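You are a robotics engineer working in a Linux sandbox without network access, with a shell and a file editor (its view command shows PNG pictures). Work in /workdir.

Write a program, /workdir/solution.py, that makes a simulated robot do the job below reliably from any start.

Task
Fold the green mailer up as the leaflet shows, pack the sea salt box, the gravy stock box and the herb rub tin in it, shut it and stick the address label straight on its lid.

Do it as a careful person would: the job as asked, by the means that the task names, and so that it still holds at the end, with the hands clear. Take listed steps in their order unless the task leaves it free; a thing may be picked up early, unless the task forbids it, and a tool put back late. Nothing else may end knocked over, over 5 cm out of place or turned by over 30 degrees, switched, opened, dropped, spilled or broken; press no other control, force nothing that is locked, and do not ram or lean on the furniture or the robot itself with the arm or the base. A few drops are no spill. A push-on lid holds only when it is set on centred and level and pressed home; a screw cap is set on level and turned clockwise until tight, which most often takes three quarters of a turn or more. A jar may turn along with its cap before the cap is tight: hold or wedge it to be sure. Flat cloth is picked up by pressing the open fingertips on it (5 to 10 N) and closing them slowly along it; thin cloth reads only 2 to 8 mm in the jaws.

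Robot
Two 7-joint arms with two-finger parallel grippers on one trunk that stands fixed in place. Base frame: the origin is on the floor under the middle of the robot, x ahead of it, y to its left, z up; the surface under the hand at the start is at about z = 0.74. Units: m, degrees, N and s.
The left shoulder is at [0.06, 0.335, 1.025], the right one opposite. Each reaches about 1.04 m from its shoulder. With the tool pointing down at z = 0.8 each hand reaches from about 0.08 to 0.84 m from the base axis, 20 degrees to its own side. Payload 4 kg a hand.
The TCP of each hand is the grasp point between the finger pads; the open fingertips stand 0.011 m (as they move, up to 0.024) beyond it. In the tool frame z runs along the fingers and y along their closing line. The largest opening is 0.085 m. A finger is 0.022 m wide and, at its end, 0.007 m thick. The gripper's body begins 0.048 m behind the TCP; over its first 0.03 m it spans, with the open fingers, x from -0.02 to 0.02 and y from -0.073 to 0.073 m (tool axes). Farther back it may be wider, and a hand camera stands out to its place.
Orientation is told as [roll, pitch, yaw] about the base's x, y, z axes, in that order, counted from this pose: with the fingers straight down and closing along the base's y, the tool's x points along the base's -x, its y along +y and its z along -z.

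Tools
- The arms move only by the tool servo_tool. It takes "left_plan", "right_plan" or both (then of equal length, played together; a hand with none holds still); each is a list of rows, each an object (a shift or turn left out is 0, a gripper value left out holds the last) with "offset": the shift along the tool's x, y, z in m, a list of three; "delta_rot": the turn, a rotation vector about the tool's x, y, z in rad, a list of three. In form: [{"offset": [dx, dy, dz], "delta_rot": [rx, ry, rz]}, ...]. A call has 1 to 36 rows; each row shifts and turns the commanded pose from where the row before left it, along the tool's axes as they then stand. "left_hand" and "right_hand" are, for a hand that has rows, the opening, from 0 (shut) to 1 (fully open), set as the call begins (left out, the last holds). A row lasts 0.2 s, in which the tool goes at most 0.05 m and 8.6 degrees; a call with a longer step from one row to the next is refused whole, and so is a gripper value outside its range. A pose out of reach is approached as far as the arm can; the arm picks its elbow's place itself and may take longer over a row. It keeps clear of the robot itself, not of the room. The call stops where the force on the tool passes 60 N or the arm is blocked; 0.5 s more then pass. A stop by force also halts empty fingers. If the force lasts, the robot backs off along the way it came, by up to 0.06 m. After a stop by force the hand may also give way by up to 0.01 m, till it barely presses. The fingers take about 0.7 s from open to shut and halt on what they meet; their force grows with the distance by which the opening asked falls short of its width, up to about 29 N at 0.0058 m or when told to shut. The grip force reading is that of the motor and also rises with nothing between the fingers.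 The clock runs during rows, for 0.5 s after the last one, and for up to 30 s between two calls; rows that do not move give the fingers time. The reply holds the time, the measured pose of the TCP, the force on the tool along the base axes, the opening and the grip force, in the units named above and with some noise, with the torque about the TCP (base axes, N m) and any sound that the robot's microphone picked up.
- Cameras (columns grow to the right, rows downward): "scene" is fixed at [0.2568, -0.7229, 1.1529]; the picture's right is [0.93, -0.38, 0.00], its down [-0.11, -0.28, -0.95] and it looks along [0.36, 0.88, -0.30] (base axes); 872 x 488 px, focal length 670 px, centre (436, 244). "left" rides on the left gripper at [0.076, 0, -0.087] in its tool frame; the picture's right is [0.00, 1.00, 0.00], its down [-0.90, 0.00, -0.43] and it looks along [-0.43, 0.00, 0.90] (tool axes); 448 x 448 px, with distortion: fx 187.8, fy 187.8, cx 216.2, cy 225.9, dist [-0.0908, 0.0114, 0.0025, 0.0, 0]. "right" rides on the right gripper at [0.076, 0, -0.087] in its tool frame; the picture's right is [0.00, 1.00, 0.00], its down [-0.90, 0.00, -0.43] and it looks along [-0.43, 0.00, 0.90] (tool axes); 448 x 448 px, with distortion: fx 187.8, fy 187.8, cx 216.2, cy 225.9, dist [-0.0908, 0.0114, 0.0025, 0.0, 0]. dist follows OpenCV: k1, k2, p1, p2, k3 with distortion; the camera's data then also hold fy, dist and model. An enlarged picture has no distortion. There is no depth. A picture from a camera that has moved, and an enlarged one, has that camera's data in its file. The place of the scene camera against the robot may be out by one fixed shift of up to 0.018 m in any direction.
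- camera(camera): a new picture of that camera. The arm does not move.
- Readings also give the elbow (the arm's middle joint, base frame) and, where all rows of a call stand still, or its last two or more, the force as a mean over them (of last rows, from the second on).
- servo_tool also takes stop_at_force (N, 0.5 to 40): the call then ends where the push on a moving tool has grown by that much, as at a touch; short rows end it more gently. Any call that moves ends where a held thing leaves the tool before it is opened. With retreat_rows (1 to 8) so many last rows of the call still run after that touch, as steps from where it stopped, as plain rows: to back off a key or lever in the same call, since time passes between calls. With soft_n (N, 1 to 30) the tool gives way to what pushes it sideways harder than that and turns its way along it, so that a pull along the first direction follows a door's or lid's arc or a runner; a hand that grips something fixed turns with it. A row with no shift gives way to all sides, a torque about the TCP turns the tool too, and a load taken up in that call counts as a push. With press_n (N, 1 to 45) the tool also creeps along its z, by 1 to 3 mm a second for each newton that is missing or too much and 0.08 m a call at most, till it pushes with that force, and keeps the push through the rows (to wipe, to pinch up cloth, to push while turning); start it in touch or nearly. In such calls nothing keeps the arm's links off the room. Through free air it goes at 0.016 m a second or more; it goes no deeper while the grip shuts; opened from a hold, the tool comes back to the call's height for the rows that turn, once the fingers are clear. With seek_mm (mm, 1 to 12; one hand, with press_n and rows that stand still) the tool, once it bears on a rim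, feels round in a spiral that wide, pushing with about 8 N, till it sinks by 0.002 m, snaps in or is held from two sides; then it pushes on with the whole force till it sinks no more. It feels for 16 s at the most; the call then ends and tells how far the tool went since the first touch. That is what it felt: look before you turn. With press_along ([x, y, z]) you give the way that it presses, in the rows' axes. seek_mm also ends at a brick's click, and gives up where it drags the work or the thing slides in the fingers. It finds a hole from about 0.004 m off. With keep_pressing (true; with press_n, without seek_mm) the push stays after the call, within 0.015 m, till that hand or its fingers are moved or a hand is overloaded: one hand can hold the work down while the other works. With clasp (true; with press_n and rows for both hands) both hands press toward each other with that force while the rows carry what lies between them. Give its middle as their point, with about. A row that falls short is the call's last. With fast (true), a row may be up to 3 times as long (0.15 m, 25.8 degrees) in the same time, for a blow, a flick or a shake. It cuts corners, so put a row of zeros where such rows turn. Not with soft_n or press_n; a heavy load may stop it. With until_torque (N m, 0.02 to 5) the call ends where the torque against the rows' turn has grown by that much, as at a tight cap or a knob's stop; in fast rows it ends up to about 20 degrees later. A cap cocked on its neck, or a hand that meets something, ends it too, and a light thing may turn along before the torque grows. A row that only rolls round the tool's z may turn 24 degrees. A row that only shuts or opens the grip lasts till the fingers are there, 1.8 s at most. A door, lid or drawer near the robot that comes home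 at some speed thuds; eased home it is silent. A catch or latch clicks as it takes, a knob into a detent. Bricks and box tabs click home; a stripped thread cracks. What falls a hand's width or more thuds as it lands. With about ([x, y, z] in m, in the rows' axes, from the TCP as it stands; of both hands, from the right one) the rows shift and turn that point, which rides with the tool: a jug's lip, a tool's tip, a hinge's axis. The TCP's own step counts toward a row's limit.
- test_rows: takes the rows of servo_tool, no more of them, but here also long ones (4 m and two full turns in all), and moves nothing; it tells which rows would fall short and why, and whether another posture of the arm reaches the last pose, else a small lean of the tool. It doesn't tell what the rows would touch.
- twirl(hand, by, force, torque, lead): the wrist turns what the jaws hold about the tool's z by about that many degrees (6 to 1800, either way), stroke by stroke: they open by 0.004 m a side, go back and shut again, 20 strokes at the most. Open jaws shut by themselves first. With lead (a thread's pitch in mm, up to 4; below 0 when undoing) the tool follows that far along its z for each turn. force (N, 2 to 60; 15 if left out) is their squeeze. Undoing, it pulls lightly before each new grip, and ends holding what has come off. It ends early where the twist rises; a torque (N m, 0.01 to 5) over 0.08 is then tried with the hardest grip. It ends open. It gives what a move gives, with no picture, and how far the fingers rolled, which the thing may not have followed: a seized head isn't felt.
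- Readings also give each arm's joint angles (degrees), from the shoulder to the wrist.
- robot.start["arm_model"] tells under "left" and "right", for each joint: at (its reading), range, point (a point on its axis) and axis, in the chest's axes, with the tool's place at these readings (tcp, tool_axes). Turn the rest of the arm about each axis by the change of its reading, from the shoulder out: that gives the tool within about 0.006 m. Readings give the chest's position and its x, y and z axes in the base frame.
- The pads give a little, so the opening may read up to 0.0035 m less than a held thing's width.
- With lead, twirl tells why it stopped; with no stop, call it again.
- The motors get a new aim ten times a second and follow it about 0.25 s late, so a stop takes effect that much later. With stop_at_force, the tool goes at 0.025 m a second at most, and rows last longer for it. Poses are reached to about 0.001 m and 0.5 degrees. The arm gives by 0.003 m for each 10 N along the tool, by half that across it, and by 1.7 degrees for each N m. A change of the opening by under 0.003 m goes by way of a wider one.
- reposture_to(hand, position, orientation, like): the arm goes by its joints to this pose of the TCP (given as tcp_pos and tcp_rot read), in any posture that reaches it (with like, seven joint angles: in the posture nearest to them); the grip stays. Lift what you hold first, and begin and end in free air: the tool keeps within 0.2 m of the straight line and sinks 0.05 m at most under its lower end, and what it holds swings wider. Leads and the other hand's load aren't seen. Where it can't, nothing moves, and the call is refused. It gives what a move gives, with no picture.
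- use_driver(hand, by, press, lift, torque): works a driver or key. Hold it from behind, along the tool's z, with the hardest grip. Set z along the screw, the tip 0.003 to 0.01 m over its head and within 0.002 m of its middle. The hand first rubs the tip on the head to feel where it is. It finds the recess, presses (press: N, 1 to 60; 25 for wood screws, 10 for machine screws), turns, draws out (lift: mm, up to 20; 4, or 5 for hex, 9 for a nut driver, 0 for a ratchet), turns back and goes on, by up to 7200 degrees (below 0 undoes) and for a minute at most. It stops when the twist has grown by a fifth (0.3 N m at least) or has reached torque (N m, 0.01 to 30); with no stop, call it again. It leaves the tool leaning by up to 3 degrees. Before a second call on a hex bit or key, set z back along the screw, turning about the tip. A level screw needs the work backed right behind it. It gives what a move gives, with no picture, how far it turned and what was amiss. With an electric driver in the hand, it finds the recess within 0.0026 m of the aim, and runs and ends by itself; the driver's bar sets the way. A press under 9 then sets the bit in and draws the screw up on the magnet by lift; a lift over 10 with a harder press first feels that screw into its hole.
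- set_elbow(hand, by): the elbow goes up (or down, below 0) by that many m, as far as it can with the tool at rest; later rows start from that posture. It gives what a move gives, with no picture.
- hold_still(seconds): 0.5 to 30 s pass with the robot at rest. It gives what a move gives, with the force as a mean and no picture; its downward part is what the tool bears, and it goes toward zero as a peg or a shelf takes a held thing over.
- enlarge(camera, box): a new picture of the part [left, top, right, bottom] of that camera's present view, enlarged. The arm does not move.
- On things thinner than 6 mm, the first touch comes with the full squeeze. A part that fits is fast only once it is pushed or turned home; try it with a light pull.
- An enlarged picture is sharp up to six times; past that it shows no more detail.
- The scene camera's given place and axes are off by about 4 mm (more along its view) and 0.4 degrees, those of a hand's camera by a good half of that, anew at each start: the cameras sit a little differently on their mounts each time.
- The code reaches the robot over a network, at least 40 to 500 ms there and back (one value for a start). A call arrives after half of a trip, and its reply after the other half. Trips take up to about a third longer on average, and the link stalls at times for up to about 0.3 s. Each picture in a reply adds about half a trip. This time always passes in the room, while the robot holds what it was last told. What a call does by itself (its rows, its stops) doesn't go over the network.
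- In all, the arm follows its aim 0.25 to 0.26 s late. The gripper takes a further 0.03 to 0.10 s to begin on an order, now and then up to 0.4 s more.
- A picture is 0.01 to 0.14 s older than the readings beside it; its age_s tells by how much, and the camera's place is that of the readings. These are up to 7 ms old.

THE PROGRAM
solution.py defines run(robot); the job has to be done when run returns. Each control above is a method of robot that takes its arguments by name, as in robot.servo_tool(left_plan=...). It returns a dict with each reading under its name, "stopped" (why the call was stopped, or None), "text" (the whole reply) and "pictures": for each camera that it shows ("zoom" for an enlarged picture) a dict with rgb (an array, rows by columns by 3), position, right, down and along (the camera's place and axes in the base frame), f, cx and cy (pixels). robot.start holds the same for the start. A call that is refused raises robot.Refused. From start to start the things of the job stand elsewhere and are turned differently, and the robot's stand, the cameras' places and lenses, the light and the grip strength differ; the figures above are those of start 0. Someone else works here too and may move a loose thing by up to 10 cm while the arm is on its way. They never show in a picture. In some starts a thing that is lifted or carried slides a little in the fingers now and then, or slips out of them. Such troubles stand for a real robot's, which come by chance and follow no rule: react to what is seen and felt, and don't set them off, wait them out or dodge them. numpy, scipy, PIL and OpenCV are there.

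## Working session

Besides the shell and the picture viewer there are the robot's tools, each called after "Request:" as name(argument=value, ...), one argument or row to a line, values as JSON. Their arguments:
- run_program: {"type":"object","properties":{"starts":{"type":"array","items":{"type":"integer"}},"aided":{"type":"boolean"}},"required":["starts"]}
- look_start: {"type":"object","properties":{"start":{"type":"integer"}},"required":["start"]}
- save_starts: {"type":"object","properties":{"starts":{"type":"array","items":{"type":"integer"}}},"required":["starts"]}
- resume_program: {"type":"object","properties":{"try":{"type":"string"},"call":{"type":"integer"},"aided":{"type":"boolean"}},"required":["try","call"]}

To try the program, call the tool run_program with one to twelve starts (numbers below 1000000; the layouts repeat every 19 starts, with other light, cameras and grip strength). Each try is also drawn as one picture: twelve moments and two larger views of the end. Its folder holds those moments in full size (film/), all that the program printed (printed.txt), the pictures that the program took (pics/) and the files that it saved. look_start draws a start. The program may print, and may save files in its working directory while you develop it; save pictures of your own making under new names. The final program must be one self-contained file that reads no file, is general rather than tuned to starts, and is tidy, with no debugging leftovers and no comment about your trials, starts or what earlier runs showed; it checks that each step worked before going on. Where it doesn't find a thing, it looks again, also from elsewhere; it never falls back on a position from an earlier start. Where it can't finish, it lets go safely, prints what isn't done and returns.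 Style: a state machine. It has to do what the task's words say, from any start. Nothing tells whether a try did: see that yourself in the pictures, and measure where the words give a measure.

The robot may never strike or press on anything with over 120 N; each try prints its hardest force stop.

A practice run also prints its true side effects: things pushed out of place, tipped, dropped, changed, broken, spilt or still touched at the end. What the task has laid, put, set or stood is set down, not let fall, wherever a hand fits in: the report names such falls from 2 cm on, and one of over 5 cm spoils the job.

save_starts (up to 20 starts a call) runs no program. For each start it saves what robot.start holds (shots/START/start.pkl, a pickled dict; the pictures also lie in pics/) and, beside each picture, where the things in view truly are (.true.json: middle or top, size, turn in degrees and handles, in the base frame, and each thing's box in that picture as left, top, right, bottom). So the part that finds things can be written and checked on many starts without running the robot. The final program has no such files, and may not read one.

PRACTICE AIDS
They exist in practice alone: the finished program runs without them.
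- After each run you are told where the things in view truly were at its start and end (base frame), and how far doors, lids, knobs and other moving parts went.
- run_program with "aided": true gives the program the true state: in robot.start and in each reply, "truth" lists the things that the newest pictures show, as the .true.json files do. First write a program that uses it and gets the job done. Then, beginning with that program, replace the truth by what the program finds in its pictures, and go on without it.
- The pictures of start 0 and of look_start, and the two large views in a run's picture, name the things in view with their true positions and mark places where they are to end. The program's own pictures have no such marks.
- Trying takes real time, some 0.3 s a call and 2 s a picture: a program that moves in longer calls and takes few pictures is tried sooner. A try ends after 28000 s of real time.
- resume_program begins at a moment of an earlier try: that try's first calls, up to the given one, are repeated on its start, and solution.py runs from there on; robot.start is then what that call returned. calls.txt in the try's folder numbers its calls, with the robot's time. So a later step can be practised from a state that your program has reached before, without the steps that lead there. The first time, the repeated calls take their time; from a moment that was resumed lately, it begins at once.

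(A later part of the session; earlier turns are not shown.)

```bash
cd /workdir && cat src/d_sight.py src/e_things.py src/e_v_table.py
```

```text
# ---------------------------------------------------------------------------- seeing

CAMERAS = HANDS + ("scene",)
MOUNT_SPREAD = {"left": vec(*[0.003] * 3, *[0.005] * 3), "right": vec(*[0.003] * 3, *[0.005] * 3),
                "scene": vec(*[0.012] * 3, *[0.008] * 3)}

# `measure` is how strongly a pixel shows the colour; `least` is the share of its brightness that counts.
Colour = namedtuple("Colour", "measure least")
GREEN = Colour(lambda r, g, b: g - np.maximum(r, b), 0.13)
BLUE = Colour(lambda r, g, b: np.minimum(b - r, 2.5 * (b - g)), 0.06)
RED = Colour(lambda r, g, b: r - g - 1.5 * np.maximum(g - b, 0), 0.055)
YELLOW = Colour(lambda r, g, b: np.minimum(r, g) - b - np.abs(r - g) / 2, 0.11)
WHITE = Colour(lambda r, g, b: cv2.morphologyEx(np.minimum(r, b), cv2.MORPH_CLOSE, np.ones((5, 5))) - 0.5, 0.0)


class View:
    """A picture without distortion, its colours as shares of the table's grey."""

    def __init__(self, camera, picture, mount):
        self.camera, self.mount = camera, mount
        self.given = vec(*picture["position"]), np.column_stack([picture[key] for key in ("right", "down", "along")])
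        self.lens = np.array([[picture["f"], 0, picture["cx"]], [0, picture.get("fy", picture["f"]), picture["cy"]], [0, 0, 1]])
        rgb = np.ascontiguousarray(picture["rgb"]).astype(np.float32)
        light = rgb.reshape(-1, 3)[::7]
        light = light[np.ptp(light, axis=1) < 0.25 * light.max(1)]
        rgb /= np.median(light[light[:, 1] >= np.percentile(light[:, 1], 65)], 0)
        if "dist" in picture:
            bent, self.lens = self.lens, self.lens + [[0, 0, 30], [0, 0, 30], [0, 0, 0]]
            size = rgb.shape[1] + 60, rgb.shape[0] + 60
            maps = cv2.initUndistortRectifyMap(bent, vec(*picture["dist"]), None, self.lens, size, cv2.CV_32FC1)
            rgb = cv2.remap(rgb, *maps, cv2.INTER_LINEAR)
        self.rgb = cv2.GaussianBlur(rgb, (0, 0), 0.6)
        self.brightness = self.rgb.max(2)
        self.chroma = self.brightness - self.rgb.min(2)
        self.dark = (self.brightness < 0.36) & (self.chroma < 0.05)
        self.own_hand = np.zeros_like(self.dark)
        if camera in HANDS:
            blobs = cv2.connectedComponents(self.dark.astype(np.uint8))[1]
            self.own_hand = self.dark & np.isin(blobs, blobs[-1])
        self.behind_arms = np.zeros(self.dark.shape, np.uint8)
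        self.layers = {}

    def mask(self, balls, farthest):
        """Note what the balls hide that are nearer than the given point."""
        eye, axes = self.pose()
        for middle, radius in balls:
            depth = (middle - eye) @ axes[:, 2]
            if radius + 0.02 < depth and np.linalg.norm(middle - eye) < np.linalg.norm(farthest - eye) + 0.08:
                cv2.circle(self.behind_arms, self.project(middle).astype(int).tolist(), int(self.lens[0, 0] * radius / depth), 1, -1)

    def pose(self):
        place, axes = self.given
        return place + axes @ self.mount[:3], axes @ Rotation.from_rotvec(self.mount[3:]).as_matrix()

    def matrix(self):
        place, axes = self.pose()
        return self.lens @ np.column_stack([axes.T, -axes.T @ place])

    def project(self, points):
        matrix = self.matrix()
        image = points @ matrix[:, :3].T + matrix[:, 3]
        return image[..., :2] / np.maximum(image[..., 2:], 0.01)

    def plain(self):
        """Which pixels look like bare table."""
        contrast = cv2.morphologyEx(self.rgb, cv2.MORPH_GRADIENT, np.ones((3, 3))).max(2)
        busy = (contrast > 0.08) | (self.chroma > 0.06) | (self.brightness < 0.55)
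        return cv2.morphologyEx(busy.astype(np.uint8), cv2.MORPH_CLOSE, np.ones((9, 9))) == 0

    def layer(self, colour):
        """How strongly each pixel shows a colour, and a vote: 1 for it, -1 against, 0 where hidden."""
        if colour not in self.layers:
            measure = colour.measure(*cv2.split(self.rgb))
            shown = (measure > colour.least * (self.brightness + 0.08)).astype(np.uint8)
            shown = cv2.morphologyEx(shown, cv2.MORPH_CLOSE, np.ones((3, 3)))
            hidden = self.own_hand if colour is WHITE else self.dark | (self.behind_arms > 0)
            self.layers[colour] = measure, np.where(shown, 1, np.where(hidden, 0, -1)).astype(np.float32)
        return self.layers[colour]


def sample(image, pixels):
    return cv2.remap(image, pixels.astype(np.float32), None, cv2.INTER_LINEAR)


class Chart:
    """A grid over the work area, for pictures laid out on a level plane: x down the rows, y across."""

    def __init__(self, cell, corner=(0.1, -0.8), size=(1.0, 1.7)):
        self.cell, self.corner = cell, vec(*corner)
        self.shape = tuple(np.round(vec(*size) / cell).astype(int))

    def place_of(self, index):
        return self.corner + self.cell * np.asarray(index)

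    def index_of(self, place):
        return np.clip(np.round((place - self.corner) / self.cell).astype(int), 0, vec(*self.shape).astype(int) - 1)

    def read(self, image, places):
        return image[tuple(np.moveaxis(self.index_of(places[..., :2]), -1, 0))]

    def lay(self, view, image, z):
        plane = np.array([[0, self.cell, self.corner[0]], [self.cell, 0, self.corner[1]], [0, 0, z], [0, 0, 1]])
        warp = view.matrix() @ plane
        rows, columns = np.indices(self.shape)
        ahead = warp[2, 0] * columns + warp[2, 1] * rows + warp[2, 2] > 0.01
        return ahead * cv2.warpPerspective(image.astype(np.float32), warp, self.shape[::-1], flags=cv2.INTER_LINEAR | cv2.WARP_INVERSE_MAP)

    def votes(self, views, colour, z):
        """The mean vote of the views that see each cell."""
        laid = np.array([self.lay(view, view.layer(colour)[1], z) for view in views])
        return laid.sum(0) / np.maximum(np.abs(laid).sum(0), 1)

    def paint(self, polygons):
        image = np.zeros(self.shape, np.uint8)
        for polygon in polygons:
            corners = (polygon[:, :2] - self.corner)[:, ::-1] / self.cell
            cv2.fillConvexPoly(image, np.round(corners * 16).astype(np.int32), 1, shift=4)
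        return image

    def places(self):
        return self.place_of(np.moveaxis(np.indices(self.shape), 0, -1))

    def distance_from(self, place):
        return np.linalg.norm(self.places() - place[:2], axis=2)

    def distance_to(self, taken):
        return self.cell * cv2.distanceTransform((taken == 0).astype(np.uint8), cv2.DIST_L2, 5)


def rectangle(u0, u1, v0, v1):
    return [(u0, v0), (u1, v0), (u1, v1), (u0, v1)]


def covered(corners, normals, eye, rays, depth=np.inf):
    """Which rays from the eye pass through a convex face, within that multiple of their length."""
    relative = corners - eye
    sides = np.tensordot(rays, np.cross(relative, np.roll(relative, -1, 1)), (1, 2))
    reach = (relative[:, 0] * normals).sum(1) / (rays @ normals.T + 1e-12)
    return (((sides >= 0).all(2) | (sides <= 0).all(2)) & (reach > 0) & (reach < depth)).any(1)


class Shape:
    """Convex faces on hinged parts. Its state is x, y, z, yaw and the angle of each hinge."""

    def __init__(self, colour, faces, hinges=(), thickness=0.0):
        self.colour, self.hinges, self.thickness = colour, hinges, thickness
        self.parts = np.array([part for part, _ in faces])
        most = max(len(outline) for _, outline in faces)
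        self.corners = np.array([[*outline, *[outline[-1]] * (most - len(outline))] for _, outline in faces], float)
        areas = np.cross(self.corners, np.roll(self.corners, -1, 1)).sum(1)
        self.normals = areas / np.linalg.norm(areas, axis=1, keepdims=True)
        marks = []
        for face, outline in enumerate(self.corners):
            for first, second in zip(outline, np.roll(outline, -1, 0)):
                length = np.linalg.norm(second - first)
                count = int(round(length / (0.007 if thickness else 0.004)))
                marks += [(face, first + (second - first) * (k + 0.5) / count, (second - first) / length) for k in range(count)]
        self.mark_faces, self.marks, self.tangents = map(np.array, zip(*marks))
        self.outwards = np.cross(self.tangents, self.normals[self.mark_faces])
        eye = vec(0, 0, 5)
        self.cut = (thickness > 0) & ~covered(self.corners, self.normals, eye, self.marks + 0.001 * self.outwards - eye)

    def placements(self, state):
        """The turn and the shift of each face."""
        turns, shifts = [turn_z(state[3])], [state[:3]]
        for (parent, point, axis), angle in zip(self.hinges, state[4:]):
            turns.append(turns[parent] @ turn(axis, angle))
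            shifts.append(shifts[parent] + (turns[parent] - turns[-1]) @ point)
        return np.array(turns)[self.parts], np.array(shifts)[self.parts]

    def outlines(self, state):
        turns, shifts = self.placements(state)
        return self.corners @ turns.transpose(0, 2, 1) + shifts[:, None]

    def points(self, state):
        turns, shifts = self.placements(state)
        return np.einsum("nij,nj->ni", turns[self.mark_faces], self.marks) + shifts[self.mark_faces]

    def matches(self, views, z, chart, yaws, where=1, rim=None):
        """The places (x, y, yaw) where the flat shape matches best on a level plane, the best first."""
        votes, cell = chart.votes(views, self.colour, z), chart.cell
        half = cell * np.ceil((np.linalg.norm(self.corners[..., :2], axis=2).max() + 0.06) / cell)
        stencil, scores = Chart(cell, (-half, -half), (2 * half + cell,) * 2), []
        for yaw in yaws:
            inside = stencil.paint(self.corners @ turn_z(yaw).T)
            around = stencil.distance_to(inside) < 0.014 if rim is None else stencil.paint([rim @ turn_z(yaw).T])
            around = around * (1 - inside)
            scores.append(cv2.filter2D(votes, -1, (inside / inside.sum() - around / around.sum()) / 2, borderType=cv2.BORDER_CONSTANT))
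        best = np.max(scores, 0) * where
        for _ in range(4):
            index = np.unravel_index(best.argmax(), best.shape)
            if best[index] < 0.4:
                return
            yield vec(*chart.place_of(index), yaws[np.argmax([score[index] for score in scores])])
            best[chart.distance_from(chart.place_of(index)) < 0.04] = 0

    def overlap(self, state, views):
        """The votes of the pixels that the shape covers, in a coarse drawing."""
        outlines, total = self.outlines(state), 0
        for view in views:
            votes = view.layer(self.colour)[1][::2, ::2]
            drawing = np.zeros(votes.shape, np.uint8)
            for corners in np.round(np.clip(view.project(outlines), -4000, 4000) * 8).astype(np.int32):
                cv2.fillConvexPoly(drawing, corners, 1, shift=4)
            total += votes[drawing > 0].sum()
        return total

    def scan(self, state, index, values, views):
        """The state with one value changed to the one that overlaps best; in doubt it stays."""
        trials = np.tile(state, (len(values) + 1, 1))
        trials[1:, index] = values
        return max(trials, key=lambda trial: self.overlap(trial, views) - 1.5 * abs(trial[index] - state[index]))

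    def fit_roughly(self, state, spread, views):
        """Move each free value in shrinking steps for as long as the overlap grows."""
        expected, state = state, state.copy()
        free = np.flatnonzero(spread)

        def worth(trial):
            return self.overlap(trial, views) - 6 * (((trial - expected)[free] / spread[free]) ** 2).sum()

        best = worth(state)
        for share in (1, 1, 0.5, 0.5, 0.25, 0.12):
            for index in free:
                for step in (share * spread[index], -share * spread[index]):
                    while True:
                        trial = state.copy()
                        trial[index] += step
                        gain = worth(trial) - best
                        if gain <= 0:
                            break
                        state, best = trial, best + gain
        return state

    def edges_in(self, view, state, reach):
        """Match the visible outline to the picture's edges.

        Returns the marks that were matched, how far off each is in pixels, how that changes as
        the mark moves, and how many marks should have been seen.
        """
        measure, votes = view.layer(self.colour)
        turns = self.placements(state)[0]
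        outlines, normals = self.outlines(state), np.einsum("fij,fj->fi", turns, self.normals)
        tangents, outwards = (np.einsum("nij,nj->ni", turns[self.mark_faces], x) for x in (self.tangents, self.outwards))
        eye, axes = view.pose()
        points = self.points(state)
        distance = np.linalg.norm(points - eye, axis=1, keepdims=True)
        rays = (points - eye) / distance
        facing = (rays * normals[self.mark_faces]).sum(1, keepdims=True)
        across = np.cross(tangents, rays)
        across *= np.sign((across * outwards).sum(1, keepdims=True)) / (np.linalg.norm(across, axis=1, keepdims=True) + 1e-9)
        cut_shows = self.cut & ((rays * outwards).sum(1) < -0.3)
        points = points - np.sign(facing) * normals[self.mark_faces] * self.thickness / 2
        beyond = points + across * (0.0005 + 1.5 * distance / view.lens[0, 0])
        pixels = view.project(points)
        seen = (np.abs(facing[:, 0]) > 0.08) & ((points - eye) @ axes[:, 2] > 0.05)
        seen &= ((pixels > 3) & (pixels < vec(*votes.shape[::-1]) - 4)).all(1)
        seen &= ~covered(outlines, normals, eye, points - eye, 0.996) & (cut_shows | ~covered(outlines, normals, eye, beyond - eye))
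        index = np.flatnonzero(seen)
        if not len(index):
            return index, np.zeros(0), np.zeros((0, 3)), 0
        points, pixels = points[index], pixels[index]
        along = view.project(points + 1e-4 * tangents[index]) - pixels
        normal = along[:, ::-1] * (1, -1) / (np.linalg.norm(along, axis=1, keepdims=True) + 1e-12)
        normal *= np.sign((normal * (view.project(beyond[index]) - pixels)).sum(1, keepdims=True))
        offsets = np.arange(-reach - 1.5, reach + 1.6, 0.5)
        profile = sample(measure, pixels[:, None] + normal[:, None] * offsets[:, None])
        drop, offsets = profile[:, :-4] - profile[:, 4:], offsets[2:-2]
        peak = 1 + (drop * np.exp(-0.5 * (offsets / reach) ** 2))[:, 1:-1].argmax(1)
        before, here, after = (drop[np.arange(len(peak)), peak + k] for k in (-1, 0, 1))
        miss = offsets[peak] + np.clip(0.25 * (after - before) / np.maximum(2 * here - before - after, 1e-6), -0.5, 0.5)
        sides = sample(votes, pixels[:, None] + normal[:, None] * (miss[:, None, None] + vec(-2, 3)[:, None]))
        open_to_view = (np.abs(sides) > 0.3).all(1)
        matched = open_to_view & (here > 0.025) & (sides[:, 0] > 0)
        slope = np.column_stack([((view.project(points + 1e-4 * axis) - pixels) * normal).sum(1) for axis in np.eye(3)]) / 1e-4
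        return index[matched], miss[matched], slope[matched], open_to_view.sum()

    def fit(self, state, spread, views, calibrate=False, reaches=(7, 5, 3.5, 2.5, 2, 2)):
        """Fit the outline to the edges in the views; with `calibrate`, the cameras' mounts too.

        Returns the state, the doubt that is left in it, and the share of the outline that was found.
        """
        expected, state = state, state.copy()
        free = np.flatnonzero(spread)
        mounts = {view.camera: view.mount for view in views} if calibrate else {}
        scales = np.concatenate([spread[free], *[MOUNT_SPREAD[camera] for camera in mounts]])
        for reach in reaches:
            points = self.points(state)
            moves = np.array([self.points(state + 0.01 * spread * (np.arange(len(state)) == k)) - points for k in free]) / 0.01
            stiffness, pull = np.eye(len(scales)), -np.concatenate([(state - expected)[free], *mounts.values()]) / scales
            found = wanted = 0
            for view in views:
                index, miss, slope, count = self.edges_in(view, state, reach)
                rows = np.zeros((len(index), len(scales)))
                rows[:, :len(free)] = np.einsum("knj,nj->nk", moves[:, index], slope)
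                if calibrate:
                    eye, axes = view.pose()
                    column = len(free) + 6 * list(mounts).index(view.camera)
                    rows[:, column:column + 6] = -np.hstack([slope @ axes, np.cross(points[index] - eye, slope) @ axes]) * MOUNT_SPREAD[view.camera]
                weighted = rows.T / (1 + (miss / (0.35 * reach)) ** 2)
                stiffness, pull = stiffness + weighted @ rows, pull + weighted @ miss
                found, wanted = found + (np.abs(miss) < 1.2).sum(), wanted + count
            step = np.linalg.solve(stiffness, pull) * scales
            state[free] += step[:len(free)]
            for mount, change in zip(mounts.values(), step[len(free):].reshape(-1, 6)):
                mount += change
        doubt = np.zeros(len(state))
        doubt[free] = (np.sqrt(np.diag(np.linalg.inv(stiffness))) * scales)[:len(free)]
        return state, doubt, found / max(wanted, 20)


def prism(colour, outline, height):
    """A thing with upright sides."""
    top = [(*corner, height) for corner in outline]
    sides = [[(*a, 0), (*b, 0), (*b, height), (*a, height)] for a, b in zip(outline, outline[1:] + outline[:1])]
    return Shape(colour, [(0, face) for face in [top] + sides])


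# ---------------------------------------------------------------------------- the things

def mailer_shape():
    """The blank's panels, each with its parent, a point of its crease and the way it lies from there."""
    side_top = HALF_LENGTH + WALL
    inner, rim = side_top + WALL_TOP, HALF_WIDTH + WALL
    end, tuck = inner + INNER_WALL, rim + LID
    ear = [(EAR_HINGE, 0.0625), (0.1502, 0.064), (0.1502, 0.1145), (0.124, 0.1285), (EAR_HINGE, 0.13)]
    wing = [(WING_HINGE, 0.134), (0.11, 0.141), (0.131, 0.158), (0.1513, 0.184), (0.1513, 0.218), (WING_HINGE, 0.241)]
    flap = [(0.0827, tuck), (0.0827, 0.294), (0.077, 0.308), (0.063, 0.314)]
    panels = {"front": ("floor", (0, -HALF_WIDTH), (0, -1), rectangle(-EAR_HINGE, EAR_HINGE, -rim, -HALF_WIDTH)),
              "back": ("floor", (0, HALF_WIDTH), (0, 1), rectangle(-EAR_HINGE, EAR_HINGE, HALF_WIDTH, rim)),
              "lid": ("back", (0, rim), (0, 1), rectangle(-WING_HINGE, WING_HINGE, rim, tuck)),
              "tuck": ("lid", (0, tuck), (0, 1), flap + [(-u, v) for u, v in flap[::-1]])}
    for hand, side in SIDE.items():
        inner_wall = [(inner, -0.0563), (end, -0.0533), (end, 0.0533), (inner, 0.0563)]
        for name, parent, crease, outline in (
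                ("front ear", "front", EAR_HINGE, [(u, -v) for u, v in ear]),
                ("back ear", "back", EAR_HINGE, ear),
                ("wing", "lid", WING_HINGE, wing),
                ("wall", "floor", HALF_LENGTH, rectangle(HALF_LENGTH, side_top, -0.0604, 0.0604)),
                ("top", hand + " wall", side_top, rectangle(side_top, inner, -0.0563, 0.0563)),
                ("inner", hand + " top", inner, inner_wall)):
            panels[f"{hand} {name}"] = parent, (side * crease, 0), (side, 0), [(side * u, v) for u, v in outline]
    names = ["floor", *panels]
    outlines = [rectangle(-HALF_LENGTH, HALF_LENGTH, -HALF_WIDTH, HALF_WIDTH)] + [panel[3] for panel in panels.values()]
    faces = [(part, [(u, v, HINGE_W) for u, v in outline]) for part, outline in enumerate(outlines)]
    hinges = [(names.index(parent), vec(*point, HINGE_W), np.cross(vec(*way, 0), vec(0, 0, 1))) for parent, point, way, _ in panels.values()]
    return Shape(GREEN, faces, hinges, CARD), list(panels)


MAILER, CREASES = mailer_shape()




def block(colour, length, width, height):
    return prism(colour, rectangle(-length / 2, length / 2, -width / 2, width / 2), height)


def tin(colour, width, height):
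    return prism(colour, [(cos(a) * width / 2, sin(a) * width / 2) for a in range(0, 360, 20)], height)


# `place` is where it is set down in the mailer, `push_to` the u to which it is then slid, `hold_at`
# how far in front of its middle the fingers take it and `lean` how far the wrist leans forward.
Good = namedtuple("Good", "name shape length width height place push_to hold_at lean")
GOODS = (Good("sea salt box", block(BLUE, 0.070, 0.046, 0.018), 0.070, 0.046, 0.018, (-0.016, 0.004), -0.052, 0.0, 0),
         Good("herb rub tin", tin(YELLOW, 0.052, 0.018), 0.052, 0.052, 0.018, (0.018, 0.022), 0.051, 0.0, 11),
         Good("gravy stock box", block(RED, 0.075, 0.040, 0.017), 0.075, 0.040, 0.017, (0.002, 0.004), None, 0.015, 0))

LABEL_HALF = 0.046
# The label's state ends with how far its right side and its front are raised.
LABEL = Shape(WHITE, [(2, [(u, v, 0) for u, v in rectangle(-LABEL_HALF, LABEL_HALF, -LABEL_HALF, LABEL_HALF)])],
              [(0, vec(0, 0, 0), vec(0, -1, 0)), (1, vec(0, 0, 0), vec(-1, 0, 0))])
FEEDER_HEIGHT = 0.0755
FEEDER_TOP = np.array([(u, v, 0) for u, v in rectangle(-0.06, 0.06, -0.022, 0.096)])


# ---------------------------------------------------------------------------- the table

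class Table:
    """The table top: its near edge, and the places on it that are not bare."""

    def __init__(self, views, z, blank):
        self.chart = chart = Chart(0.004)
        seen = np.array([chart.lay(view, ~view.own_hand & (view.brightness > 0), z) > 0.99 for view in views])
        plain = np.array([chart.lay(view, view.plain(), z) > 0.5 for view in views])
        greys = np.array([chart.lay(view, np.clip(view.rgb[..., 0], 0.5, 1), z) for view in views])
        from_blank = chart.distance_to(chart.paint(blank))
        hidden = ~(np.roll(seen, -2, 1) & np.roll(seen, 2, 1)) | (from_blank < 0.02)
        rises = np.ma.array(np.roll(greys, -2, 1) - np.roll(greys, 2, 1), mask=hidden)
        self.edge = self.find_edge(np.ma.median(rises, 0).filled(0))
        bare = (plain & seen).sum(0) >= np.maximum(1, 0.4 * seen.sum(0))
        taken = ~bare & (from_blank > 0.01) & (self.inward(chart.places()) > 0.02)
        self.taken = cv2.morphologyEx(taken.astype(np.uint8), cv2.MORPH_OPEN, np.ones((2, 2))) > 0

    def find_edge(self, rises):
        """The straight line at which the brightness rises most, going away from the robot."""
        y = np.arange(-0.5, 0.55, 0.01)
        lines = np.array([(slope, x) for slope in np.arange(-0.15, 0.151, 0.005) for x in np.arange(0.15, 0.55, 0.002)])
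        x = lines[:, :1] * y + lines[:, 1:]
        along = self.chart.read(rises, np.stack([x, 0 * x + y], -1))
        return lines[np.clip(along, -0.15, 0.15).sum(1).argmax()]

    def inward(self, places):
        """How far places are from the near edge."""
        return places[..., 0] - np.polyval(self.edge, places[..., 1])

    def forget(self, place, radius):
        """Strike out a thing that is kept track of by itself, and any specks."""
        taken = self.taken & (self.chart.distance_from(place) > radius)
        _, blobs, stats, _ = cv2.connectedComponentsWithStats(taken.astype(np.uint8))
        self.taken = taken & (stats[blobs, cv2.CC_STAT_AREA] > 60)

    def room(self, polygons):
        """For each cell, the distance to the nearest fixed thing or polygon; negative within one."""
        taken = self.taken | (self.chart.paint(polygons) > 0)
        return self.chart.distance_to(taken) - self.chart.distance_to(~taken)


def cheapest_path(cost, first, last):
    """The cheapest way through a grid of costs, never going back along its first axis."""
    nodes = np.arange(cost.size).reshape(cost.shape)
    tails, heads, weights = [], [], []
    for step in product((0, 1), (-1, 0, 1), (-1, 0, 1)):
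        if any(step):
            inner = np.s_[:len(cost) - step[0], 1:-1, 1:-1]
            tails.append(nodes[inner].ravel())
            heads.append(np.roll(nodes, np.negative(step), (0, 1, 2))[inner].ravel())
            weights.append(np.linalg.norm(step) * cost.ravel()[heads[-1]])
    graph = csr_matrix((np.concatenate(weights), (np.concatenate(tails), np.concatenate(heads))), (cost.size,) * 2)
    before = dijkstra(graph, indices=nodes[first], return_predecessors=True)[1]
    path = [nodes[last]]
    while before[path[-1]] >= 0:
        path.append(before[path[-1]])
    return np.column_stack(np.unravel_index(path[::-1], cost.shape))
```

```bash
cd /workdir && cat src/f_watch.py src/g_move.py
```

```text
# ---------------------------------------------------------------------------- keeping track

TABLE_HEIGHT = 0.74
BASE = Frame(0, 0, 0, 0)
# Places of the fingertips from which the hands' cameras overlook the table, with the cameras' directions.
VANTAGES = [{"left": BASE.aim((*left, 1.03), camera), "right": BASE.aim((*right, 1.03), camera)}
            for left, right, camera in (((0.52, 0.34), (0.52, -0.04), 90), ((0.5, 0.27), (0.5, -0.15), 0),
                                        ((0.62, 0.4), (0.62, -0.35), 0), ((0.42, 0.2), (0.42, -0.3), 150))]
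GOOD_MATCH = 0.5


def frame_of(state):
    return Frame(*state[:3], wrap(state[3]))


def state_of(frame, angles=()):
    return vec(*frame.origin, frame.yaw, *angles)


class Watcher:
    """Knows from pictures where the things are and how far each crease is folded."""

    def __init__(self, robot):
        self.robot, self.arms = robot, Arms(robot)
        self.mounts = {camera: np.zeros(6) for camera in CAMERAS}
        self.z = TABLE_HEIGHT
        self.table = self.box = self.label = None
        self.places = {}
        self.folds = dict.fromkeys(CREASES, 0.0)
        self.fold_spreads = dict.fromkeys(CREASES, 0.0)
        self.unfolded = {}      # the angles that creases had before the present step

    def look(self, cameras=CAMERAS):
        views = [View(camera, self.robot.camera(camera=camera)["pictures"][camera], self.mounts[camera]) for camera in cameras]
        for view, hand in product(views, HANDS):
            if self.box and view.camera != hand:
                view.mask(self.arms.balls(hand), self.box.origin)
        return views

    def overlook(self, first=0):
        """Yields all views so far, from one more vantage each time."""
        views = []
        for vantage in VANTAGES[first:] + VANTAGES[:first]:
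            self.arms.rise(HANDS, 1.03)
            self.arms.move({hand: [aim] for hand, aim in vantage.items()}, dict.fromkeys(HANDS, FULL_OPENING))
            views = views + self.look(HANDS if views else CAMERAS)
            yield views

    def find(self, shape, views, z, spread, yaws, where, plane=0.0, rim=None):
        """The frame of a rigid thing that lies at the height z, or None."""
        chart = self.table.chart
        overhead = [view for view in views if view.camera in HANDS]
        for x, y, yaw in shape.matches(overhead, z + plane, chart, yaws, where, rim):
            state, doubt, share = shape.fit(vec(x, y, z, yaw, *spread[4:] * 0), spread, views, reaches=(6, 4, 3, 2.5, 2, 2))
            if share > GOOD_MATCH and max(doubt[:2]) < 0.003:
                return frame_of(state)
        return None

    def work_area(self):
        places = self.table.chart.places()
        return (self.table.inward(places) > 0) & (places[..., 0] < 1) & (np.abs(places[..., 1]) < 0.66)

    def find_good(self, good, views, where, z=None):
        round_one = good.length == good.width
        return self.find(good.shape, views, z or self.z, vec(0.01, 0.01, 0, 0 if round_one else 10),
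                         [0] if round_one else range(0, 180, 10), where, 0.7 * good.height)

    def find_label(self, views, where):
        return self.find(LABEL, views, self.z + FEEDER_HEIGHT, vec(0.01, 0.01, 0.002, 6, 0, 0), range(0, 360, 6), where, rim=FEEDER_TOP)

    def find_blank(self, views, calibrate=False):
        """The frame of the flat mailer, or None."""
        overhead = [view for view in views if view.camera in HANDS]
        flat = [0] * len(CREASES)
        for x, y, yaw in MAILER.matches(overhead, self.z + CARD, Chart(0.007), range(0, 360, 6)):
            state, _, share = MAILER.fit(vec(x, y, self.z, yaw, *flat), vec(0.02, 0.02, 0, 5, *flat), views, calibrate, (12, 9, 7, 5, 3.5, 2.5, 2, 2, 2))
            if share > 0.7:
                return frame_of(state)
            if calibrate:
                for mount in self.mounts.values():
                    mount[:] = 0
        return None

    def near(self, frame, radius=0.14):
        return self.work_area() & (self.table.chart.distance_from(frame.origin) < radius)

    def feeder(self):
        """The outline of the feeder with the label that stands out over it."""
        return [self.label.to_base(FEEDER_TOP), self.label.to_base(LABEL.corners[0])]

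    def expect(self, folds):
        """Note to what angle creases are about to be folded, and within how much."""
        for name, (angle, spread) in folds.items():
            self.unfolded.setdefault(name, self.folds[name])
            self.folds[name], self.fold_spreads[name] = angle, spread

    def locate(self, views=None, held=False):
        """Find the mailer again as it now stands; tells how far it was from where it had been."""
        views = views or self.look()
        free = vec(0.006, 0.006, 0, 2) * (0.02 if held else 1)
        spread = vec(*free, *self.fold_spreads.values())
        rough = vec(*free, *[self.fold_spreads[name] * (name in self.unfolded) for name in CREASES])
        expected = state_of(self.box, self.folds.values())
        shifts = [(0, 0)] if held else [(0, 0), (0, 0)] + [(0.07 * cos(a), 0.07 * sin(a)) for a in range(0, 360, 60)]
        results = []
        for shift in shifts:
            state = expected.copy()
            state[:2] += shift
            if results:
                state = MAILER.fit_roughly(state, vec(0.03, 0.03, 0, 8, *[0] * len(CREASES)), views)
            for name, before in self.unfolded.items():
                low, high = sorted((before, self.folds[name]))
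                state = MAILER.scan(state, 4 + CREASES.index(name), sweep(low - 10, high + 10, 8), views)
            results.append(MAILER.fit(MAILER.fit_roughly(state, rough, views), spread, views))
            if results[-1][2] > 0.6:
                break
        state, doubt, share = max(results, key=lambda result: result[2])
        state, doubt, share = self.checked(state, doubt, share, len(results))
        if share < GOOD_MATCH:
            raise Trouble("the mailer is not to be seen as it should be")
        self.box, self.unfolded = frame_of(state), {}
        for name, angle, spread in zip(CREASES, state[4:], doubt[4:]):
            self.folds[name], self.fold_spreads[name] = angle, spread and min(np.hypot(spread, 4), 12)
        return np.linalg.norm(state[:2] - expected[:2]) + 0.003 * abs(wrap(state[3] - expected[3]))

    def fix(self, folds):
        """Note creases that are held at a known angle."""
        for name, angle in folds.items():
            self.folds[name], self.fold_spreads[name] = angle, 0
            self.unfolded.pop(name, None)

    def require(self, name, least, most=180):
        if not least <= self.folds[name] <= most:
            raise Trouble(f"the crease of the {name} stands at {self.folds[name]:.0f} degrees")


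# ---------------------------------------------------------------------------- making room

GRIP_HEIGHT = 0.008
CLASP_V, EAR_END = 0.09, 0.1502
WORK_YAW = -90


def patch(u0, u1, v0, v1):
    return np.array([(u, v, 0) for u in sweep(u0, u1, 0.02) for v in sweep(v0, v1, 0.02)])


# Where the hands come down on the table, and where they pass low over it, while they fold.
FINGER_ROOM = np.vstack([patch(-0.29, 0.29, -0.07, 0.07), patch(-0.21, 0.21, -0.14, 0.33)])
HAND_ROOM = np.vstack([patch(-0.3, 0.3, -0.16, 0.18), patch(-0.24, 0.24, 0.18, 0.3)])
OUTLINE = MAILER.marks[MAILER.cut][::3]
CLASP_POINTS = np.array([(side * (EAR_END + 0.02), CLASP_V, 0) for side in (-1, 1)])

# The direction of the hand's camera, and how far the wrist leans toward it.
Grasp = namedtuple("Grasp", "camera lean")


def heading(direction):
    return np.degrees(np.arctan2(direction[1], direction[0]))


def wrist_of(aim):
    place, axes = pose_of(aim)
    return place - WRIST_TO_TCP * axes[:, 2]


class Mover(Watcher):
    """Takes the goods in the left hand and slides the mailer with both."""

    def travel(self, aims, height, grips=None):
        """Up to a clear height, across, and down to each hand's aim."""
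        paths = {}
        for hand, aim in aims.items():
            now = self.arms.aim(hand, aim.tip)
            top = self.z + height
            paths[hand] = [now._replace(point=vec(*now.point[:2], max(top, now.point[2]))),
                           aim._replace(point=vec(*aim.point[:2], max(top, aim.point[2]))), aim]
        if grips:
            self.arms.move({hand: path[:1] for hand, path in paths.items()},
                           {hand: self.arms.opening(hand) + 0.003 for hand in paths})
            paths = {hand: path[1:] for hand, path in paths.items()}
        self.arms.move(paths, grips)
        for hand in aims:
            self.arms.settle(hand)

    def change_posture(self, hand, posture):
        """High up on its own side of the mailer, bring an arm into the upright or the level posture."""
        arms, side = self.arms, SIDE[hand]
        now = arms.aim(hand, fingertips())
        u, v, w = self.box.to_local(now.point)
        arms.go(hand, now._replace(point=self.box.to_base((side * max(0.22, side * u), v, max(w, 0.13)))),
                now._replace(point=self.box.to_base((side * 0.22, 0.03, 0.31))))
        camera = TO_BACK if (hand, posture) == ("right", LEVEL) else TO_LEFT
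        arms.reposture(hand, self.box.aim((side * 0.2, 0.03, 0.31), camera, (side * 80 * (posture == LEVEL), 0)), posture)

    def stand_aside(self):
        """Give the left hand the room over the middle of the table."""
        if self.arms.tip("right")[1] > -0.2:
            self.travel({"right": BASE.aim((0.5, -0.28, self.z + 0.25), 0)}, 0.25)

    def feel_table(self):
        """Touch the middle of the flat card to learn the table's height."""
        arms = self.arms
        self.stand_aside()
        self.travel({"left": BASE.aim(self.box.to_base((0, 0.06, 0.025)), 90)}, 0.15, {"left": 0.0})
        if not arms.shift("left", vec(0, 0, -0.045), step=0.003, stop_at_force=3):
            raise Trouble("the table is not where it seems to be")
        arms.stay("left", 2)
        self.z = arms.tip("left")[2] - CARD
        arms.shift("left", vec(0, 0, 0.02), step=0.012)
        if self.locate() > 0.02:
            raise Trouble("the mailer has moved")

    @staticmethod
    def grasp_aim(good, place, grasp, w):
        frame = Frame(*place.origin, grasp.camera - TO_FRONT)
        return frame.aim((0, -good.hold_at, w), TO_FRONT, (0, -grasp.lean), fingertips(good.width))

    def grasp_for(self, good, leans):
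        """A grasp within the arm's reach with the first of these leans that allows one, or None."""
        place = self.places[good.name]
        toward = heading(SHOULDER["left"] - place.origin) % 360
        cameras = [min(toward, 165), 90] if good.length == good.width else [place.yaw, place.yaw + 180]
        cameras = sorted((c for c in cameras if abs(wrap(c - 45)) < 145), key=lambda c: abs(wrap(c - 100)))
        for tolerance in (1, 8):
            for grasp in (Grasp(camera, lean) for lean in leans for camera in cameras):
                aim = self.grasp_aim(good, place, grasp, GRIP_HEIGHT)
                if np.linalg.norm(within_reach("left", aim).lean - aim.lean) < tolerance:
                    return grasp
        return None

    def packing_leans(self, good):
        return range(good.lean, 17, 2)

    def seek(self, good):
        """Look for a good all over the table."""
        for views in self.overlook():
            place = self.find_good(good, views, self.work_area())
            if place:
                self.places[good.name] = place
                return self.stand_aside()
        raise Trouble(f"the {good.name} is not to be seen")

    def pick(self, good, leans):
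        """Take a good from the table; tells the grasp, or None if no such grasp reaches it."""
        arms = self.arms
        opening = min(FULL_OPENING, good.width + 0.028)
        for height in (0.11, 0.045, 0.045, 0.045, 0.045):
            grasp, place = self.grasp_for(good, leans), self.places[good.name]
            if not grasp:
                return None
            self.travel({"left": self.grasp_aim(good, place, grasp, height)}, height, {"left": opening})
            seen = self.find_good(good, self.look(("left", "scene")), self.near(place))
            self.seen(good, seen)
            if not seen:
                self.seek(good)
                continue
            self.places[good.name] = seen
            if height < 0.1 and np.linalg.norm(seen.origin - place.origin) < 0.006:
                break
        else:
            raise Trouble(f"the {good.name} is not where it was seen")
        if good.length != good.width:
            grasp = grasp._replace(camera=grasp.camera + wrap(seen.yaw - grasp.camera, 180))
        arms.go("left", self.grasp_aim(good, seen, grasp, 0.028), step=0.015)
        if arms.go("left", self.grasp_aim(good, seen, grasp, GRIP_HEIGHT), step=0.004, stop_at_force=5):
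            raise Trouble(f"a finger came down on the {good.name}")
        arms.stay("left", 3, grip=0.0)
        self.note("gripped", ["left"])
        if abs(arms.opening("left") - good.width) > 0.006:
            raise Trouble(f"the {good.name} is not in the hand")
        arms.load = good
        arms.go("left", self.grasp_aim(good, seen, grasp, 0.035), step=0.02)
        return grasp

    def set_down(self, good, aim_at):
        """Lower the good till it bears on something, and let go."""
        arms = self.arms
        arms.settle("left")
        arms.go("left", aim_at(GRIP_HEIGHT - 0.0015), step=0.004, stop_at_force=6)
        self.note("down", ["left"])
        arms.load = None
        arms.stay("left", 3, grip=good.width + 0.007)
        arms.go("left", aim_at(max(0.04, arms.tip("left")[2] - self.z + 0.02)), step=0.015)

    def park(self, good, keep_out):
        """Move a good to a bare place that is easy to reach and clear of the given points."""
        grasp = self.pick(good, sorted(range(-45, 46, 5), key=abs))
        if not grasp:
            raise Trouble(f"the {good.name} is out of reach")
        chart, start = self.table.chart, self.places[good.name]
        places = chart.places()
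        room = [self.table.room(self.feeder()) - 0.01, self.table.inward(places), self.distance_to_points(keep_out)]
        room += [chart.distance_from(place.origin) - 0.05 for name, place in self.places.items() if name != good.name]
        reach = chart.distance_from(SHOULDER["left"])
        worth = np.minimum(np.min(room, 0), 0.06) - 0.03 * chart.distance_from(start.origin) - np.abs(reach - np.clip(reach, 0.34, 0.62))
        worth[(places[..., 1] < 0.1) | (places[..., 1] > 0.58)] = -1
        goal = Frame(*places[np.unravel_index(worth.argmax(), worth.shape)], self.z, 120)
        aim_at = partial(self.grasp_aim, good, goal, grasp._replace(camera=goal.yaw))
        self.arms.go("left", aim_at(0.035))
        self.set_down(good, aim_at)
        self.places[good.name] = goal

    def distance_to_points(self, points):
        chart = self.table.chart
        marked = np.zeros(chart.shape, bool)
        marked[tuple(chart.index_of(points[:, :2]).T)] = True
        return chart.distance_to(marked)

    def work_place(self):
        """Where to fold: the lid away, the front wall over the table's edge, room for the hands."""
        table = self.table
        room, frames = table.room(self.feeder()), []
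        for y in np.arange(-0.06, 0.181, 0.005):
            edge = np.polyval(table.edge, y)
            frames.append(Frame(np.clip(0.44, edge + 0.075, edge + 0.11), y, self.z, WORK_YAW))

        def cost(frame):
            crowding = np.maximum(0, 0.01 - table.chart.read(room, frame.to_base(HAND_ROOM)))
            goods = frame.to_local([place.origin for place in self.places.values()])
            in_the_way = np.linalg.norm(goods[:, None] - FINGER_ROOM, axis=2).min(1) < 0.045
            return 2 * crowding.sum() + 0.03 * in_the_way.sum() + abs(frame.origin[1])

        return min(frames, key=cost)

    def route_to(self, goal):
        """Frames along which the flat mailer slides to the goal, as clear of other things as can be."""
        table, pivot = self.table, vec(0, CLASP_V, 0)
        ends = np.array([frame.to_base(pivot)[:2] for frame in (self.box, goal)])
        grid = Chart(0.01, ends.min(0) - 0.16, np.ptp(ends, axis=0) + 0.32)
        yaws = sweep(self.box.yaw, self.box.yaw + wrap(goal.yaw - self.box.yaw), 5)
        room = table.room(self.feeder())
        from_goods = self.distance_to_points(np.array([place.origin for place in self.places.values()]))
        cost = []
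        for yaw in yaws:
            outline, tips = (grid.places()[:, :, None] + ((points - pivot) @ turn_z(yaw).T)[:, :2] for points in (OUTLINE, CLASP_POINTS))
            far = np.linalg.norm(tips[:, :, ::1 if sin(yaw) < 0 else -1] - [SHOULDER[hand][:2] for hand in HANDS], axis=3)
            wants = ((0.025 - table.chart.read(room, outline), 20), (0.06 - table.chart.read(room, tips), 20),
                     (0.05 - table.chart.read(from_goods, outline), 1), (0.03 - table.inward(tips), 20), (far - 0.7, 5))
            cost.append(1 + sum(weight * (100 * np.maximum(lack, 0).max(2)) ** 2 for lack, weight in wants))
        cells = cheapest_path(np.array(cost), (0, *grid.index_of(ends[0])), (-1, *grid.index_of(ends[1])))
        path = np.column_stack([grid.place_of(cells[:, 1:]), yaws[cells[:, 0]]])
        path = np.vstack([[(*ends[0], yaws[0])] * 3, path[1:-1], [(*ends[1], yaws[-1])] * 3])
        path = (path[:-2] + path[1:-1] + path[2:]) / 3
        return [Frame(*vec(x, y, self.z) - turn_z(yaw) @ pivot, yaw) for x, y, yaw in path]

    def slide(self, frames, half, v, w):
        """Clasp the mailer between the fingertips at u = ±half and slide it through the frames.

        It ends early where the hands have to change sides, or if the mailer is not at the first frame.
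        """
        arms = self.arms
        way = -np.sign(sin(frames[0].yaw + np.clip(frames[-1].yaw - frames[0].yaw, -10, 10)))
        frames = frames[:1] + list(takewhile(lambda frame: way * sin(frame.yaw) < 0.2, frames[1:]))

        def at(frame, gap, up=0.0):
            return {hand: frame.aim((way * SIDE[hand] * (half + PAD_HALF_WIDTH + gap), v, w + up), 90 + 90 * way) for hand in HANDS}

        def move(*stations, step):
            arms.move({hand: [aims[hand] for aims in stations] for hand in HANDS}, step=step)

        self.travel(at(frames[0], 0.01, 0.035), 0.13, dict.fromkeys(HANDS, 0.0))
        if self.locate() > 0.008:
            return
        move(at(self.box, 0.01, 0.005), step=0.015)
        for hand in HANDS:
            arms.settle(hand)
        move(at(self.box, 0.007), at(self.box, -0.0025), step=0.004)
        self.note("clasped")
        move(*[at(frame, -0.0025) for frame in frames[1:]], step=0.016)
        self.box = frames[-1]
        self.note("slid")
        move(at(self.box, 0.006), at(self.box, 0.01, 0.04), step=0.015)
```

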